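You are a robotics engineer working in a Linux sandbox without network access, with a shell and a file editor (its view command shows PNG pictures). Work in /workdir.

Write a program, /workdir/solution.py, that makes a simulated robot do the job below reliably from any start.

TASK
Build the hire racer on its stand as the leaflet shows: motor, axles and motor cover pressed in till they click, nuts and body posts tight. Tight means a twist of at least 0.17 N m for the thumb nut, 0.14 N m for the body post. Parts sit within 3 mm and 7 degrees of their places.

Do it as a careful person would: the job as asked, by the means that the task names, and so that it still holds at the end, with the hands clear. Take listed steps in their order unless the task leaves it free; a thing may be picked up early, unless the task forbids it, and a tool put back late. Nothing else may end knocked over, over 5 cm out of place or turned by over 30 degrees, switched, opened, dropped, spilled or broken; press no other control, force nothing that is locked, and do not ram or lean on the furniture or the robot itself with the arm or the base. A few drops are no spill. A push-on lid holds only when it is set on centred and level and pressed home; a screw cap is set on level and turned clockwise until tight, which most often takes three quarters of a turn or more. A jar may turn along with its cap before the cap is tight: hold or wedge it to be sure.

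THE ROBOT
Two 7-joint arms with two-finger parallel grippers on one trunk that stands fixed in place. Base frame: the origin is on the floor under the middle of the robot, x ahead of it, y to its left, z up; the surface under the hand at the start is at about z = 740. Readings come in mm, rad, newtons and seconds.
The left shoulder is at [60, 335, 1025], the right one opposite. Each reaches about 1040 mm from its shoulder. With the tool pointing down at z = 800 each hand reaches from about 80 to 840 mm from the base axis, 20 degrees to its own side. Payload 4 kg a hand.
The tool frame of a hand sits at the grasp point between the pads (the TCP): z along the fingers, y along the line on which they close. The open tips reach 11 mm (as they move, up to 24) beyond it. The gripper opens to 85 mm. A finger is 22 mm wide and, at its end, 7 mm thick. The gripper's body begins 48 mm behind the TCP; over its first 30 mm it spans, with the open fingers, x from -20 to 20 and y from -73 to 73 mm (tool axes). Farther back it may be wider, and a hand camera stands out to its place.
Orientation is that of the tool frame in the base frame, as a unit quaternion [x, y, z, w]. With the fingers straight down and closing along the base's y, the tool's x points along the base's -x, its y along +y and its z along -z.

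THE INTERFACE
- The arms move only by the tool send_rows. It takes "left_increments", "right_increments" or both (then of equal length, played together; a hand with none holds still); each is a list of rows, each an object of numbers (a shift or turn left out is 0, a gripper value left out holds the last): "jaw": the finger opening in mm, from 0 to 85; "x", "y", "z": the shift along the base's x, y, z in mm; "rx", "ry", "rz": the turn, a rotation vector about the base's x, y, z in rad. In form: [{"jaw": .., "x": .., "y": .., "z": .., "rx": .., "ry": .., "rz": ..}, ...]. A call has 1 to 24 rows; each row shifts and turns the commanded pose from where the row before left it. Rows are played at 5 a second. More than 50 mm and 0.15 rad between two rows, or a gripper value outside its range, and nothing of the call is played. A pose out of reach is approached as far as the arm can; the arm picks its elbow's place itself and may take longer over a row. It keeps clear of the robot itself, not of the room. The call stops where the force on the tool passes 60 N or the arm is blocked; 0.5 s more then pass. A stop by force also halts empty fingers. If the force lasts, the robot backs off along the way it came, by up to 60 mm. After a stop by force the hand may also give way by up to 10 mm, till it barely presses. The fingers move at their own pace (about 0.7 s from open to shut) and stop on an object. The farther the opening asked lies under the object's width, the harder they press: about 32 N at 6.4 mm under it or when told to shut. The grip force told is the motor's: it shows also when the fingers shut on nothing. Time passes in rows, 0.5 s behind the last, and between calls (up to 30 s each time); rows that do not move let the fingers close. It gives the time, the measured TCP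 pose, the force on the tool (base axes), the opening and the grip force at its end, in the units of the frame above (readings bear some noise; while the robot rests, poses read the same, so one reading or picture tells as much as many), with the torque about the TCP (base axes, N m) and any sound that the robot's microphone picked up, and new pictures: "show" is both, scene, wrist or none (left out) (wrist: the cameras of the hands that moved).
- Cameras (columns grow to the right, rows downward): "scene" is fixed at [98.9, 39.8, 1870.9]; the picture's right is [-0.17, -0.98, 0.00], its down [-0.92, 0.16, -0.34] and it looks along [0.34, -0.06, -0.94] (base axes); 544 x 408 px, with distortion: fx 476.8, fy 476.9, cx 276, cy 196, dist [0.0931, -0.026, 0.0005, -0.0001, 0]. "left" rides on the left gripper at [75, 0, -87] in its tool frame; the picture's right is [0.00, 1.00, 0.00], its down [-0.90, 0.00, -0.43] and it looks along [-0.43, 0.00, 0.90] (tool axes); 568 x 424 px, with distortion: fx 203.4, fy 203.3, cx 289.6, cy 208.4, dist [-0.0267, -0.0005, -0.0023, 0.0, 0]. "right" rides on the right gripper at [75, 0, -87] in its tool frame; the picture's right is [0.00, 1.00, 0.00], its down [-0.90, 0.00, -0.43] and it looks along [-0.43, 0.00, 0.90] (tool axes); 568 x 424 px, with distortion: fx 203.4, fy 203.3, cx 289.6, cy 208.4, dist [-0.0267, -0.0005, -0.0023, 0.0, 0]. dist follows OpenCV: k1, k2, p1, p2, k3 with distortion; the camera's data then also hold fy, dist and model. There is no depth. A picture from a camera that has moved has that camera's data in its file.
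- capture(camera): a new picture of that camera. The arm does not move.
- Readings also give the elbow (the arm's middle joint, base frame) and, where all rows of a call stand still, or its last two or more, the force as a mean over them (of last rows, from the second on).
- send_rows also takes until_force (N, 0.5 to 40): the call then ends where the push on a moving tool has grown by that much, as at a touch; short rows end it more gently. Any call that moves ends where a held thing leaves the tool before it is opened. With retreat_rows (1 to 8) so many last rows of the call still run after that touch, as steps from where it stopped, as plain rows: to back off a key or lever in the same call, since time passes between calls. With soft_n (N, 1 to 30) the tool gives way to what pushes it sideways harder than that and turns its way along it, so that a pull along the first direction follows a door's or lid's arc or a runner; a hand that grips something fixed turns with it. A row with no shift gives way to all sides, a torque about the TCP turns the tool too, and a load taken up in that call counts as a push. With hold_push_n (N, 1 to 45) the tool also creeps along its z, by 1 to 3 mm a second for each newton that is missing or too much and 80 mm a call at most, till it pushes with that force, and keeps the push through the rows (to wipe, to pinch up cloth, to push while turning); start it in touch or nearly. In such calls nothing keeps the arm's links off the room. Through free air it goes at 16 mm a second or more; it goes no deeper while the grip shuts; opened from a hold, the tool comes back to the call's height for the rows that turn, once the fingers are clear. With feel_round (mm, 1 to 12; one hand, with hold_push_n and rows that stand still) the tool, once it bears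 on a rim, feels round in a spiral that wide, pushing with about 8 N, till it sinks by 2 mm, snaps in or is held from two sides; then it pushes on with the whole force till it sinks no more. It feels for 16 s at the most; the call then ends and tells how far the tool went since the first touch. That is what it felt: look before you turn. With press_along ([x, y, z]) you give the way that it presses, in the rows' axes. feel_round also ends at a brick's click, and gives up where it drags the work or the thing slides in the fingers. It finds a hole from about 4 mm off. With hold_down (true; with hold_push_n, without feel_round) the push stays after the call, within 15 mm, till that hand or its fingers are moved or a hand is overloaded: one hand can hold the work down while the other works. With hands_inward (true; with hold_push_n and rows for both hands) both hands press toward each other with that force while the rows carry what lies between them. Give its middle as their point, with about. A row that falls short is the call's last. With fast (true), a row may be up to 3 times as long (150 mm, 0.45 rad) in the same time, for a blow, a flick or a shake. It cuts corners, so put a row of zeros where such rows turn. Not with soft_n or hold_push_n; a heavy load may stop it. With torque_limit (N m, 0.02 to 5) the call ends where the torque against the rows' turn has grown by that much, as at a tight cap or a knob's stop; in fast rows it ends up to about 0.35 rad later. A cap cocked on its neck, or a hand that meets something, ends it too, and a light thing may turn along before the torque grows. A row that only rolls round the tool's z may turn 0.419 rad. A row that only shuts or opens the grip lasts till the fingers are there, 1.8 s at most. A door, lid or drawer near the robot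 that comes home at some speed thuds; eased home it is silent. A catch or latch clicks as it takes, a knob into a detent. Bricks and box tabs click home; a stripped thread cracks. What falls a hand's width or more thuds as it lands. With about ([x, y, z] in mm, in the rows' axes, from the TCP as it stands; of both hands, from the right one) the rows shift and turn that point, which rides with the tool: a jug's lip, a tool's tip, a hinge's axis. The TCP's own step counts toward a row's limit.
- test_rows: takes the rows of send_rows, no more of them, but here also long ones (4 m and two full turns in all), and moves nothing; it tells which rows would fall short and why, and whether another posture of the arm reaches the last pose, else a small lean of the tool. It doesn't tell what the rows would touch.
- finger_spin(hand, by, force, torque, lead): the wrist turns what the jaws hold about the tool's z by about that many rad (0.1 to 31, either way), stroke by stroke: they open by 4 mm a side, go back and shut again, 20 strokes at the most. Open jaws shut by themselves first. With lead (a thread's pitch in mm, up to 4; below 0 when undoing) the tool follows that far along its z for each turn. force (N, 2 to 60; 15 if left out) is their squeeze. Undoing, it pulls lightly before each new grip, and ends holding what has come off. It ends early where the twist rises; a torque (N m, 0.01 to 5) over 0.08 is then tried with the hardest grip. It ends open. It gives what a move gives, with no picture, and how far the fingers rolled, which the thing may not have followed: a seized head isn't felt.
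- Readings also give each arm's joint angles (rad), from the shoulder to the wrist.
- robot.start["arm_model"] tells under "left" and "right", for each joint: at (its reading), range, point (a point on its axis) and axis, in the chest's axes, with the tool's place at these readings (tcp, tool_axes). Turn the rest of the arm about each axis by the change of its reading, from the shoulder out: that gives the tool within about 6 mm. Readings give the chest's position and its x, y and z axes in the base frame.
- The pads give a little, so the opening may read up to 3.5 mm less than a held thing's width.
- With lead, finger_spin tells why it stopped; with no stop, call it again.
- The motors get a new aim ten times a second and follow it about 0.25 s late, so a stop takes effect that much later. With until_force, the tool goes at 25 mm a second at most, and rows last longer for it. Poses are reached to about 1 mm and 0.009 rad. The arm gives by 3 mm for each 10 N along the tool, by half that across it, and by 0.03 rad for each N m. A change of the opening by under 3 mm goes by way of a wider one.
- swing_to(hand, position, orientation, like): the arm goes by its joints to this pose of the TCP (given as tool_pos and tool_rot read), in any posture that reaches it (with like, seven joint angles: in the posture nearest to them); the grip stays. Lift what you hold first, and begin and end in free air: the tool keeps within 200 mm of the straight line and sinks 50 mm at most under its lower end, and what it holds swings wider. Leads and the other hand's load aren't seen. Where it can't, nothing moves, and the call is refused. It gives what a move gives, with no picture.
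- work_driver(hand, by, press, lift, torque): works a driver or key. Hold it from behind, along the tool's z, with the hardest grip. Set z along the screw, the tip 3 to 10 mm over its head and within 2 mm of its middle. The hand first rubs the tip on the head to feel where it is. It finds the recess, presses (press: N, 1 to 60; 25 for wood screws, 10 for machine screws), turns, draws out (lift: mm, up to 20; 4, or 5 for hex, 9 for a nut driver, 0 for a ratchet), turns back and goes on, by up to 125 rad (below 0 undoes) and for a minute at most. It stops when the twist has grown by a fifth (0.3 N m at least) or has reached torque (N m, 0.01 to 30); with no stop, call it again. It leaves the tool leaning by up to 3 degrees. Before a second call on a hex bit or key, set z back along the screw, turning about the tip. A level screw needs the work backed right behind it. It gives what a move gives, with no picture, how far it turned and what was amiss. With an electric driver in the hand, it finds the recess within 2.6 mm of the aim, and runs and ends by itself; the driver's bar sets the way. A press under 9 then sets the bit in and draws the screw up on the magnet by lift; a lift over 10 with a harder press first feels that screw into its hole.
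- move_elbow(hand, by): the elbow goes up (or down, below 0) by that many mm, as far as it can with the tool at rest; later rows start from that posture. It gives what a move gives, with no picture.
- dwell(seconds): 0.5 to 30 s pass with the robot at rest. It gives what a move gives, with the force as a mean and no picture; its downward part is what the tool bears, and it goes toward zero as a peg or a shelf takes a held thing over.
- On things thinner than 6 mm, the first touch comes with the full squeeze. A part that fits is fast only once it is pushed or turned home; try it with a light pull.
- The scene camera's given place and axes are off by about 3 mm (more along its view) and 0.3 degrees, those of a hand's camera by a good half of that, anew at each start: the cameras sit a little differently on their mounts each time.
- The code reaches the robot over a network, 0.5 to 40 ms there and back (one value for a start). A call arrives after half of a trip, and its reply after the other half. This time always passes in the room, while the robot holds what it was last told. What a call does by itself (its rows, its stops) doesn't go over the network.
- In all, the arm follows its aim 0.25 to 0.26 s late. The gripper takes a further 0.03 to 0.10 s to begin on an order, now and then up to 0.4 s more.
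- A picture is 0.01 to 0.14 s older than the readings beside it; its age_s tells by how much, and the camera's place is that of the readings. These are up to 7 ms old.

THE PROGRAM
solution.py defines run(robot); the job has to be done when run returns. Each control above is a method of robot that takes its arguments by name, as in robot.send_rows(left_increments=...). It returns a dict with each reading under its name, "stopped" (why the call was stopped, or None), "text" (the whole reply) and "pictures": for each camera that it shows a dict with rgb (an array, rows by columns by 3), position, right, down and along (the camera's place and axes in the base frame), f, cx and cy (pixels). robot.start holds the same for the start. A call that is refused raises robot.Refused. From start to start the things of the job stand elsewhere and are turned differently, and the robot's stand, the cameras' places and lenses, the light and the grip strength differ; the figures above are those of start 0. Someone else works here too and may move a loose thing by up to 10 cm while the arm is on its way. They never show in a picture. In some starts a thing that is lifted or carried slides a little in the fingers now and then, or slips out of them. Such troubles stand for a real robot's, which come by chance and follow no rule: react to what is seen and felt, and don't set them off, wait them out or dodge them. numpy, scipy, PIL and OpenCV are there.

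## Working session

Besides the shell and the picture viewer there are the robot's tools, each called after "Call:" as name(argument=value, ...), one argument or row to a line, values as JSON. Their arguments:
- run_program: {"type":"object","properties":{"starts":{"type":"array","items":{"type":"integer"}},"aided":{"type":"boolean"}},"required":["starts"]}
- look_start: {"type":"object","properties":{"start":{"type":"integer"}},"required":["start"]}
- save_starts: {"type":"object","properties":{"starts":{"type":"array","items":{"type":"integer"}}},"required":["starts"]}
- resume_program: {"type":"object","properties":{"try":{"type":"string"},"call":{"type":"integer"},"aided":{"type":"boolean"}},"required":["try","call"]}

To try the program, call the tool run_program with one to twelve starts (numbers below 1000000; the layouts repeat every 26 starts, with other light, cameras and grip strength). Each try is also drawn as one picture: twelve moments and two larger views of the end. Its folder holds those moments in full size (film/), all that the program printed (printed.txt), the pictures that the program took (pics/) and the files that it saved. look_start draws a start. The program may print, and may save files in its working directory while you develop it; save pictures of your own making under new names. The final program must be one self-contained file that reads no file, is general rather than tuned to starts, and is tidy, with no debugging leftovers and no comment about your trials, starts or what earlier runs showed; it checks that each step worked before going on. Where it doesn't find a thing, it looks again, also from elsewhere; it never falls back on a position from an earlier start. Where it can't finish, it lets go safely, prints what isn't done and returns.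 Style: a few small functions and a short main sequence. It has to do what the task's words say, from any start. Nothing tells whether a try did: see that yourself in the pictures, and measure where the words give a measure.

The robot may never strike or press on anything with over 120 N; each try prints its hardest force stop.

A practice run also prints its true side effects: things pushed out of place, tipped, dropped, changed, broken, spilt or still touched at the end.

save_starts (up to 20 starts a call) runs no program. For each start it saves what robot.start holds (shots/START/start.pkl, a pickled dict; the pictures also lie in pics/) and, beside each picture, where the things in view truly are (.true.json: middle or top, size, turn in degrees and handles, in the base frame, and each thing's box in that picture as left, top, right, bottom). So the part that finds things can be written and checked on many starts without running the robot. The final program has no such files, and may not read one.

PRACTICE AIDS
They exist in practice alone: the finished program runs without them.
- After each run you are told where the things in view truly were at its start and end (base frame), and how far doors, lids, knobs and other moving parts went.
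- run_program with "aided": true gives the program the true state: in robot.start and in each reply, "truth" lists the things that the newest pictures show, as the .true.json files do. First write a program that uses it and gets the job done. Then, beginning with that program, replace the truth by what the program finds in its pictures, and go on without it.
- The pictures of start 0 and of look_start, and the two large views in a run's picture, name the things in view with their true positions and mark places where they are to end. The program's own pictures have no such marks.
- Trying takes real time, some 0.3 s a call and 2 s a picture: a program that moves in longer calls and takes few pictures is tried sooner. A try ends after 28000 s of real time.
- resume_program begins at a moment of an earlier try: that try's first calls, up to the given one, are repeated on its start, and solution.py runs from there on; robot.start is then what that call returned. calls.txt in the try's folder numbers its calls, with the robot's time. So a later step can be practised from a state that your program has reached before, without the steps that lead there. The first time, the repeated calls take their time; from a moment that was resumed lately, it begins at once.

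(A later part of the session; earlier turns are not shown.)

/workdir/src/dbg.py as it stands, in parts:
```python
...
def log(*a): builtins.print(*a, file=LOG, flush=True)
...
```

Call:
run_program(
  starts=[91,64,73,74],
  aided=true,
)

```text
start 91: the program ran to its end; ended at 249 s after 162 calls; force stops 0; side effects: pc speed is still touched; picture: runs/019_start91/film.png
truly, at the start (base frame, mm): short battery middle [525.0, 304.0, 752.0], turned -15.0 degrees; steering servo middle [705.0, 255.0, 756.0], turned -12.0 degrees; speed controller middle [607.0, 215.0, 750.0], turned -50.0 degrees; radio receiver middle [579.0, 135.0, 748.0], turned 86.0 degrees; lap transponder middle [618.0, 313.0, 747.0], turned -149.0 degrees; battery brace middle [401.0, 179.0, 747.0], turned 67.0 degrees; foam bumper middle [355.0, 430.0, 750.0], turned -105.0 degrees; aerial tube middle [559.0, -243.0, 803.0], turned -90.0 degrees; electric motor middle [307.0, -284.0, 758.0], turned -80.0 degrees; rear axle middle [411.0, -379.0, 768.0], turned -87.0 degrees; front axle middle [318.0, -129.0, 766.0], turned -12.0 degrees; motor cover middle [427.0, -255.0, 748.0], turned -81.0 degrees; thumb nut middle [676.0, -257.0, 747.0], turned 119.0 degrees; thumb nut middle [478.0, -185.0, 749.0], turned -123.0 degrees; body post middle [599.0, -352.0, 771.0], turned -145.0 degrees; body post middle [422.0, -486.0, 771.0], turned -116.0 degrees
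truly, at the end (base frame, mm): short battery middle [525.0, 304.0, 752.0], turned -15.0 degrees; steering servo middle [705.0, 255.0, 756.0], turned -12.0 degrees; speed controller middle [440.0, 14.0, 812.0], turned -90.0 degrees; radio receiver middle [579.0, 135.0, 748.0], turned 86.0 degrees; lap transponder middle [618.0, 313.0, 747.0], turned -149.0 degrees; battery brace middle [401.0, 179.0, 747.0], turned 67.0 degrees; foam bumper middle [355.0, 430.0, 750.0], turned -105.0 degrees; aerial tube middle [559.0, -243.0, 803.0], turned -90.0 degrees; electric motor middle [307.0, -284.0, 758.0], turned -80.0 degrees; rear axle middle [411.0, -379.0, 768.0], turned -87.0 degrees; front axle middle [318.0, -129.0, 766.0], turned -12.0 degrees; motor cover middle [427.0, -255.0, 748.0], turned -81.0 degrees; thumb nut middle [676.0, -257.0, 747.0], turned 119.0 degrees; thumb nut middle [478.0, -185.0, 749.0], turned -123.0 degrees; body post middle [599.0, -352.0, 771.0], turned -145.0 degrees; body post middle [422.0, -486.0, 771.0], turned -116.0 degrees

start 64: the program ran to its end; ended at 262 s after 159 calls; force stops 0; side effects: pc motor is still touched; picture: runs/019_start64/film.png
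truly, at the start (base frame, mm): short battery middle [599.0, 336.0, 752.0], turned -170.0 degrees; steering servo middle [522.0, 341.0, 756.0], turned 68.0 degrees; speed controller middle [429.0, 135.0, 750.0], turned 81.0 degrees; radio receiver middle [670.0, 481.0, 748.0], turned -169.0 degrees; lap transponder middle [515.0, 45.0, 747.0], turned -169.0 degrees; battery brace middle [549.0, -216.0, 747.0], turned 77.0 degrees; foam bumper middle [786.0, 286.0, 750.0], turned -154.0 degrees; aerial tube middle [709.0, -293.0, 803.0], turned -90.0 degrees; electric motor middle [615.0, -337.0, 758.0], turned -64.0 degrees; rear axle middle [564.0, -437.0, 768.0], turned -89.0 degrees; front axle middle [447.0, -169.0, 766.0], turned 5.0 degrees; motor cover middle [839.0, -430.0, 748.0], turned 119.0 degrees; thumb nut middle [755.0, -307.0, 747.0], turned 168.0 degrees; thumb nut middle [578.0, -541.0, 747.0], turned -23.0 degrees; body post middle [824.0, -327.0, 771.0], turned 128.0 degrees; body post middle [762.0, -415.0, 771.0], turned -121.0 degrees
truly, at the end (base frame, mm): short battery middle [599.0, 336.0, 752.0], turned -170.0 degrees; steering servo middle [522.0, 341.0, 756.0], turned 68.0 degrees; speed controller middle [429.0, 135.0, 750.0], turned 81.0 degrees; lap transponder middle [515.0, 45.0, 747.0], turned -169.0 degrees; battery brace middle [549.0, -216.0, 747.0], turned 77.0 degrees; aerial tube middle [709.0, -293.0, 803.0], turned -90.0 degrees; electric motor middle [627.0, -162.0, 851.0], turned -90.0 degrees; rear axle middle [564.0, -437.0, 768.0], turned -89.0 degrees; front axle middle [447.0, -169.0, 766.0], turned 5.0 degrees; motor cover middle [839.0, -430.0, 748.0], turned 119.0 degrees; thumb nut middle [755.0, -307.0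, 747.0], turned 168.0 degrees; thumb nut middle [578.0, -541.0, 747.0], turned -23.0 degrees; body post middle [824.0, -327.0, 771.0], turned 128.0 degrees; body post middle [762.0, -415.0, 771.0], turned -121.0 degrees; pan car chassis middle [620.0, -49.0, 794.0], turned -91.0 degrees; peg board middle [708.0, -370.0, 753.0], turned -90.0 degrees

start 73: the program ran to its end; ended at 145 s after 74 calls; force stops 0; side effects: pc aerial is still touched; picture: runs/019_start73/film.png
truly, at the start (base frame, mm): short battery middle [645.0, 41.0, 752.0], turned 175.0 degrees; steering servo middle [629.0, 218.0, 756.0], turned 136.0 degrees; speed controller middle [384.0, 264.0, 750.0], turned 69.0 degrees; radio receiver middle [445.0, 306.0, 748.0], turned 90.0 degrees; lap transponder middle [640.0, 352.0, 747.0], turned 89.0 degrees; battery brace middle [545.0, 238.0, 747.0], turned 124.0 degrees; foam bumper middle [457.0, 386.0, 750.0], turned -23.0 degrees; aerial tube middle [609.0, -243.0, 803.0], turned -90.0 degrees; electric motor middle [425.0, -258.0, 758.0], turned -67.0 degrees; rear axle middle [460.0, -360.0, 768.0], turned -95.0 degrees; front axle middle [357.0, -88.0, 766.0], turned -5.0 degrees; motor cover middle [512.0, -532.0, 748.0], turned 104.0 degrees; thumb nut middle [650.0, -63.0, 747.0], turned -147.0 degrees; thumb nut middle [793.0, -298.0, 747.0], turned 133.0 degrees; body post middle [681.0, -359.0, 771.0], turned 125.0 degrees; body post middle [675.0, -423.0, 771.0], turned -29.0 degrees
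truly, at the end (base frame, mm): short battery middle [645.0, 41.0, 752.0], turned 175.0 degrees; steering servo middle [629.0, 218.0, 756.0], turned 136.0 degrees; speed controller middle [384.0, 264.0, 750.0], turned 69.0 degrees; radio receiver middle [445.0, 306.0, 748.0], turned 90.0 degrees; lap transponder middle [640.0, 352.0, 747.0], turned 89.0 degrees; battery brace middle [545.0, 238.0, 747.0], turned 124.0 degrees; foam bumper middle [457.0, 386.0, 750.0], turned -23.0 degrees; aerial tube middle [566.0, 56.0, 828.0], turned -61.0 degrees; electric motor middle [425.0, -258.0, 758.0], turned -67.0 degrees; rear axle middle [460.0, -360.0, 768.0], turned -95.0 degrees; front axle middle [357.0, -88.0, 766.0], turned -5.0 degrees; motor cover middle [512.0, -532.0, 748.0], turned 104.0 degrees; thumb nut middle [650.0, -63.0, 747.0], turned -147.0 degrees; thumb nut middle [793.0, -298.0, 747.0], turned 133.0 degrees; body post middle [681.0, -359.0, 771.0], turned 125.0 degrees; body post middle [675.0, -423.0, 771.0], turned -29.0 degrees

start 74: the program ran to its end; ended at 265 s after 163 calls; force stops 0; side effects: pc rear is still touched; picture: runs/019_start74/film.png
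truly, at the start (base frame, mm): short battery middle [430.0, 457.0, 752.0], turned -11.0 degrees; steering servo middle [285.0, 384.0, 756.0], turned 10.0 degrees; speed controller middle [436.0, 181.0, 750.0], turned 178.0 degrees; radio receiver middle [308.0, 50.0, 748.0], turned 86.0 degrees; lap transponder middle [518.0, 227.0, 747.0], turned 170.0 degrees; battery brace middle [315.0, 207.0, 747.0], turned 15.0 degrees; foam bumper middle [572.0, 279.0, 750.0], turned -91.0 degrees; aerial tube middle [528.0, -334.0, 803.0], turned -96.0 degrees; electric motor middle [354.0, -266.0, 758.0], turned -64.0 degrees; rear axle middle [352.0, -420.0, 768.0], turned -62.0 degrees; front axle middle [277.0, -100.0, 766.0], turned -19.0 degrees; motor cover middle [529.0, -81.0, 748.0], turned -162.0 degrees; thumb nut middle [612.0, -497.0, 747.0], turned 41.0 degrees; thumb nut middle [505.0, -243.0, 747.0], turned -134.0 degrees; body post middle [578.0, -199.0, 771.0], turned 74.0 degrees; body post middle [641.0, -266.0, 771.0], turned -11.0 degrees
truly, at the end (base frame, mm): speed controller middle [436.0, 181.0, 750.0], turned 178.0 degrees; radio receiver middle [308.0, 50.0, 748.0], turned 86.0 degrees; lap transponder middle [518.0, 227.0, 747.0], turned 170.0 degrees; battery brace middle [315.0, 207.0, 747.0], turned 15.0 degrees; foam bumper middle [572.0, 279.0, 750.0], turned -91.0 degrees; aerial tube middle [528.0, -334.0, 803.0], turned -96.0 degrees; electric motor middle [384.0, -300.0, 758.0], turned -90.0 degrees; rear axle middle [418.0, -197.0, 794.0], turned -91.0 degrees; front axle middle [277.0, -100.0, 766.0], turned -19.0 degrees; motor cover middle [529.0, -81.0, 748.0], turned -162.0 degrees; thumb nut middle [612.0, -497.0,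 747.0], turned 41.0 degrees; thumb nut middle [505.0, -243.0, 747.0], turned -134.0 degrees; body post middle [578.0, -199.0, 771.0], turned 74.0 degrees; body post middle [641.0, -266.0, 771.0], turned -11.0 degrees; pan car chassis middle [420.0, -49.0, 794.0], turned -91.0 degrees; peg board middle [519.0, -410.0, 753.0], turned -96.0 degrees
```

```bash
cd /workdir; cat > tr.sh <<'E'
awk '/^TRIAL/{f=1; sub(/ car .*/,""); sub(/err=.*truetilt/,"tt"); printf "\n%s ::", $0; next} !f{next} /^  touch/{printf " T%s", substr($0,9,length($0))} /hold_push/{match($0,/F=\[[^]]*\]/); F=substr($0,RSTART+3,RLENGTH-4); n=split(F,a," "); x=$0; sub(/.*q7=[^ ]* /,"",x); X=substr(x,1,110)} /^  at/{split(substr($0,7),b," "); printf " (%s %s %s F%d %s)", b[1],b[2],b[3],a[3],X} /TROUBLE|SNAPPED|Error/{printf "\n%s", $0}' runs/$1/log.txt; echo
E
for s in 91 64 73 74; do bash tr.sh 019_start$s; done
```

```text
TRIAL speed controller own (0, 1.8) 3 slid [0.0 0.0 0.0 0.0 0.0 0.0] tt 0 :: T[-0.7 2.5 8.1 0.1 -0.2 -0.0] (-1.3 2.0 8.0 F3 ) (0.6 3.3 8.1 F2 ) (-1.9 2.5 7.9 F3 ) (0.3 0.5 5.6 F0 ) (0.3 0.6 2.8 F0 )
TRIAL speed controller own (0, -1.8) 3 slid [0.0 0.0 0.0 0.0 0.0 0.0] tt 0 :: T[0.8 -1.3 7.2 0.1 0.1 -0.2] (0.4 -1.4 6.7 F2 ) (0.3 -0.4 5.0 F0 ) (-0.9 -1.5 -0.1 F4 )
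TRIAL speed controller own (1.3, 1.3) 2 slid [0.0 0.0 0.0 0.0 0.0 0.0] tt 1 :: T[1.1 1.4 8.1 0.1 -0.0 -0.3] (1.5 0.7 7.4 F0 ) (1.6 2.0 7.2 F2 ) (-0.1 0.4 6.2 F0 ) (0.7 -0.4 2.6 F0 )
TRIAL speed controller own (-1.3, -1.3) 2 slid [0.0 0.0 0.0 0.0 0.0 0.0] tt 0 :: T[-2.7 -1.3 8.1 -0.1 -0.0 -0.1] (-1.7 -1.3 6.9 F0 ) (-1.7 0.1 3.0 F0 )
TRIAL speed controller own (-1.8, 0) 4 slid [0.0 0.0 0.0 0.0 0.0 0.0] tt 0 :: T[-0.8 -0.1 6.6 0.1 -0.1 0.3] (-1.1 -0.6 6.9 F2 ) (-0.8 0.0 2.0 F1 )
TRIAL speed controller feel (0, 1.8) 8 slid [0.0 0.0 0.0 0.0 0.0 0.0] tt 0 :: T[0.7 2.5 8.0 -0.1 0.1 -0.0] (-0.2 -0.1 0.0 F0 the left tool went since the first touch: [1.8 0.0 -7.9] | stopped in row 3 (left hand): it sank and bears aga)
TRIAL speed controller feel (0, -1.8) 8 slid [0.0 0.0 0.0 0.0 0.0 0.0] tt 0 :: T[-0.9 -1.6 6.9 0.3 0.0 0.2] (-1.1 -1.8 0.1 F1 the left tool went since the first touch: [0.0 -0.1 -6.6] | stopped in row 3 (left hand): it sank and bears ag)
TRIAL speed controller feel (1.3, 1.3) 8 slid [0.0 0.0 0.0 0.0 0.0 0.0] tt 0 :: T[2.1 0.4 7.7 0.2 -0.5 -0.0] (1.1 0.6 -0.1 F0 the left tool went since the first touch: [-0.3 -0.3 -7.8] | stopped in row 3 (left hand): it sank and bears a)
TRIAL speed controller feel (-1.3, -1.3) 8 slid [0.0 0.0 0.0 0.0 0.0 0.0] tt 0 :: T[-1.1 -1.4 7.4 0.1 -0.3 0.2] (-1.5 -0.0 -0.3 F1 the left tool went since the first touch: [-1.8 0.4 -7.1] | stopped in row 3 (left hand): it sank and bears ag)
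TRIAL speed controller feel (-1.8, 0) 8 slid [0.0 0.0 0.0 0.0 0.0 0.0] tt 0 :: T[-0.9 -0.3 6.8 -0.1 -0.5 -0.0] (-0.7 0.6 0.3 F1 the left tool went since the first touch: [-1.8 0.2 0.3] | stopped in row 3 (left hand): it sank and bears aga)

TRIAL motor own (0, 1.8) 3 slid [0.0 0.0 0.0 0.0 0.0 0.0] tt 11 :: T[1.4 2.3 37.8 -0.0 -0.1 -0.3] (0.4 0.8 35.9 F-2 ) (0.7 2.8 28.7 F-2 )
TRIAL motor own (0, -1.8) 3 slid [0.0 0.0 0.0 0.0 0.0 0.0] tt 11 :: T[0.3 -1.9 37.4 -0.0 0.1 0.0] (0.3 -2.1 37.1 F3 ) (0.6 -1.4 37.1 F1 ) (-0.6 -2.1 37.5 F1 ) (0.9 -3.6 37.2 F0 ) (2.6 1.4 34.3 F-1 )
TRIAL motor own (1.3, 1.3) 2 slid [0.0 0.0 0.0 0.0 0.0 0.0] tt 12 :: T[2.1 0.5 30.7 -0.0 0.1 -0.0]
TRIAL motor own (-1.3, -1.3) 2 slid [0.0 0.0 0.0 0.0 0.0 0.0] tt 12 :: T[-1.0 -1.6 37.5 0.1 0.1 -0.0] (-0.5 -3.3 37.3 F0 ) (-0.7 -0.4 37.1 F0 ) (-2.3 -2.9 38.2 F1 ) (-0.4 -3.7 37.1 F0 ) (0.1 -0.1 37.4 F0 ) (-4.3 0.2 33.0 F-1 )
TRIAL motor own (-1.8, 0) 4 slid [0.0 0.0 0.0 0.0 0.0 0.0] tt 11 :: T[-1.8 -0.7 31.2 0.1 0.2 -0.0]
TRIAL motor feel (0, 1.8) 8 slid [0.0 0.0 0.0 0.0 0.0 0.0] tt 12 :: T[-0.3 2.3 37.9 -0.0 -0.0 0.2] (0.8 0.5 9.3 F0 the right tool went since the first touch: [1.6 0.7 -28.5] | stopped in row 3 (right hand): it sank and bears )
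TRIAL motor feel (0, -1.8) 8 slid [0.0 0.0 0.0 0.0 0.0 0.0] tt 12 :: T[0.0 -2.0 37.0 -0.5 -0.2 -0.0] (-1.3 1.6 9.0 F0 the right tool went since the first touch: [-3.5 -1.1 -27.5] | stopped in row 3 (right hand): it sank and bear)
TRIAL motor feel (1.3, 1.3) 8 slid [0.0 0.0 0.0 0.0 0.0 0.0] tt 11 :: T[2.3 1.3 31.6 0.1 -0.1 0.0]
TRIAL motor feel (-1.3, -1.3) 8 slid [0.0 0.0 0.0 0.0 0.0 0.0] tt 12 :: T[-0.6 -1.4 37.1 0.1 -0.0 -0.1] (-5.2 1.2 20.6 F0 the right tool went since the first touch: [-2.8 -4.5 -16.5] | stopped in row 3 (right hand): it sank and bear)
TRIAL motor feel (-1.8, 0) 8 slid [-0.0 0.3 0.2 -1.3 0.0 0.0] tt 11 :: T[-2.1 -0.2 37.5 -0.0 0.1 -0.1] (-2.7 2.3 18.4 F0 the right tool went since the first touch: [-4.3 -0.9 -19.2] | stopped in row 3 (right hand): it sank and bear)


TRIAL rear axle own (0, 1.8) 3 slid [0.0 0.0 0.0 0.0 0.0 0.0] tt 9 :: T[1.1 1.3 18.4 -0.0 0.2 0.0]
TRIAL rear axle own (0, -1.8) 3 slid [0.0 0.0 0.0 0.0 0.0 0.0] tt 9 :: T[-0.1 -2.4 20.6 0.1 0.1 -0.3] (-0.5 -3.2 20.5 F0 ) (-0.0 -1.3 20.4 F2 ) (-1.0 -1.4 20.4 F0 ) (-0.2 -4.3 20.6 F2 ) (-0.1 -0.8 20.6 F2 ) (-1.8 0.1 18.7 F0 ) (-1.8 -1.4 17.8 F2 ) (-0.8 -3.0 16.8 F0 )
TRIAL rear axle own (1.3, 1.3) 2 slid [0.0 0.0 0.0 0.0 0.0 0.0] tt 9 :: T[2.0 1.1 22.9 -0.0 -0.2 0.2] (1.5 0.2 18.5 F2 )
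TRIAL rear axle own (-1.3, -1.3) 2 slid [0.0 0.0 0.0 0.0 0.0 0.0] tt 9 :: T[-1.5 -1.1 21.4 0.1 -0.1 -0.0] (-1.5 -2.4 21.1 F0 ) (-0.8 0.2 20.5 F0 ) (-1.1 -0.2 20.5 F1 ) (-0.7 -2.6 20.6 F0 ) (0.3 0.5 20.5 F2 ) (-0.6 1.3 20.4 F2 ) (-2.4 -0.5 22.3 F2 ) (-2.4 -3.8 22.2 F-1 )
TRIAL rear axle own (-1.8, 0) 4 slid [0.0 0.0 0.0 0.0 0.0 0.0] tt 9 :: T[-1.9 0.6 19.5 -0.0 0.1 0.2]
TRIAL rear axle feel (0, 1.8) 8 slid [0.0 0.0 0.0 0.0 0.0 0.0] tt 9 :: T[-0.0 2.0 20.7 -0.0 0.1 -0.2] (0.5 7.4 14.6 F7 the right tool went since the first touch: [-6.4 0.4 -5.9])
TRIAL rear axle feel (0, -1.8) 8 slid [-0.0 -0.1 0.9 -5.7 -0.0 -0.1] tt 9 :: T[-0.6 -2.1 20.8 -0.0 0.3 -0.1] (-0.5 0.3 -0.4 F1 the right tool went since the first touch: [-2.7 -0.2 -20.7] | heard: snap | stopped in row 3 (right hand): it)
SNAPPED
```

```bash
cd /workdir; ls; ls src runs; tail -30 runs/019_start73/log.txt; cat runs/019_start73/printed.txt | tail -20
```

```text
ba.py
build.sh
chassis.pkl
dev.py
ed.py
exp.py
exp0.py
exp1.py
exp2.py
explib.py
fitc.py
fitp.py
inhand.py
ins.sh
lg.sh
lib0.py
log.txt
mont.py
noise.py
pics
pl.py
reg.py
runs
shots
show.py
solution.py
src
start0
steps.py
t.py
t2.py
t3.py
t4.py
t5.py
t6.py
t7.py
t8.py
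tr.sh
truth.py
v
runs:
002_start1
004_start0
005_start0
006_start0
007_start0
008_start0
009_start0
009_start1
009_start10
009_start11
009_start2
009_start3
009_start4
009_start5
009_start6
009_start7
009_start8
009_start9
010_start0
010_start26
010_start52
011_start0
012_start0
013_start0
014_start0
015_start0
015_start13
015_start14
015_start2
016_start2
017_start38
017_start39
017_start40
017_start41
017_start42
017_start43
017_start44
017_start45
017_start46
017_start47
017_start48
017_start49
018_start65
018_start66
018_start69
018_start76
019_start64
019_start73
019_start74
019_start91

src:
10_geometry.py
20_vision.py
25_kit.py
30_search.py
40_hand.py
50_bench.py
60_grasp.py
70_build.py
90_main.py
dbg.py
dbg_run.py
    . 55 t=126 l 12r [-153.9 494.6 135.4 -1.25]   -> [370.4 480.4 999.9 -154.9 0.3] F=[-0.5 -0.5 -0.2] M=[-0.01 -0.01 0.0] w=85.1 g=0.1 q7=0.17 
    . 56 t=129 r 9r [206.0 287.2 -105.7 -0.87] [20.6]  -> [575.3 -193.8 893.0 105.1 1.7] F=[-0.2 -0.9 0.3] M=[0.0 0.02 -0.02] w=20.6 g=0.1 q7=-1.17 
    . 57 t=130 r 1r [1.4 2.8 0.8 -0.0]   -> [577.8 -190.2 894.7 105.1 1.7] F=[0.3 -0.2 0.7] M=[0.0 -0.01 -0.01] w=20.6 g=0.0 q7=-1.17 
    . 58 t=131 r 2r [0 0 0.0 0]   -> [577.7 -190.3 894.4 105.1 1.7] F=[-0.5 -0.3 -0.2] M=[-0.01 0.0 0.0] w=20.6 g=0.1 q7=-1.17 
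    look 16 call 59
    . 60 t=132 r 2r [51.2 -38.3 2.7 -0.0]   -> [629.5 -227.5 897.8 105.1 2.0] F=[0.6 0.8 -1.3] M=[-0.04 0.04 -0.01] w=20.6 g=0.0 q7=-1.13 
    . 61 t=133 r 2r [0 0 0.0 0]   -> [629.1 -227.5 898.3 105.1 1.9] F=[0.1 0.2 -0.1] M=[-0.01 0.0 0.0] w=20.6 g=0.0 q7=-1.13 
    look 17 call 62
    . 63 t=134 r 1r [-18.9 -16.5 1.7 -0.0] [20.6]  -> [611.7 -244.1 899.6 105.2 0.5] F=[-0.7 0.1 -0.2] M=[-0.01 -0.02 0.02] w=20.6 g=0.0 q7=-1.09 
    . 64 t=135 r 1r [-0.5 0.0 -42.2 -0.0]   -> [610.5 -245.6 858.6 104.6 0.5] F=[0.2 -0.3 0.3] M=[-0.02 0.02 0.01] w=20.6 g=0.0 q7=-1.07 
    . 65 t=137 r 7r [-0.3 0.6 -30.4 0.0]  {'until_force': 5} -> [609.8 -245.0 827.1 104.7 0.5] F=[-0.3 0.5 0.6] M=[-0.01 0.01 -0.03] w=20.6 g=0.0 q7=-1.04 
    . 66 t=138 r 1r [0 0 0 0] [0.0]  -> [610.0 -244.5 827.4 105.3 0.5] F=[0.6 -0.1 0.5] M=[0.02 0.0 0.01] w=4.8 g=21.8 q7=-1.04 
    . 67 t=139 r 2r [0 0 0.0 0]   -> [610.1 -244.5 827.5 105.3 0.5] F=[0.3 -0.2 0.5] M=[0.02 0.0 0.01] w=4.8 g=21.9 q7=-1.04 
    look 18 call 68
    . 69 t=141 r 7r [-0.0 -0.2 30.2 0.01]  {'until_force': 10} -> [609.9 -244.9 858.2 105.3 0.5] F=[0.4 -0.3 0.1] M=[-0.02 -0.03 0.01] w=4.8 g=21.8 q7=-1.06 
    . 70 t=142 r 2r [-0.1 -0.3 61.8 0.0]   -> [609.9 -245.1 918.8 105.3 0.5] F=[0.2 -0.1 -0.6] M=[-0.02 -0.02 0.0] w=4.8 g=21.9 q7=-1.10 
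    . 71 t=144 r 7r [-46.7 304.9 0.7 0.52]   -> [563.3 60.1 919.2 134.9 0.3] F=[0.9 -0.3 -0.8] M=[0.05 0.03 0.01] w=6.2 g=23.3 q7=-1.22 
    . 72 t=144 r 1r [-0.1 -0.3 -28.7 0.0]   -> [563.6 58.9 892.2 134.8 0.1] F=[0.1 0.7 3.6] M=[0.0 0.03 0.04] w=6.2 g=23.6 q7=-1.20 
    . 73 t=145 r 2r [0 0 0.0 0]   -> [563.6 59.1 892.2 134.8 0.0] F=[-0.5 -0.7 4.9] M=[-0.02 -0.04 0.0] w=6.2 g=23.6 q7=-1.21 
    look 19 call 74
Traceback (most recent call last):
  File "solution.py", line 1633, in run
    follow_slide(hold, view, bench.scene())
    ~~~~~~~~~~~~^^^^^^^^^^^^^^^^^^^^^^^^^^^
  File "solution.py", line 1220, in follow_slide
    return follow_aerial(hold, view, pivot)
  File "solution.py", line 1212, in follow_aerial
    raise Trouble("the aerial has shifted in the fingers")
<run_path>.Trouble: the aerial has shifted in the fingers
```

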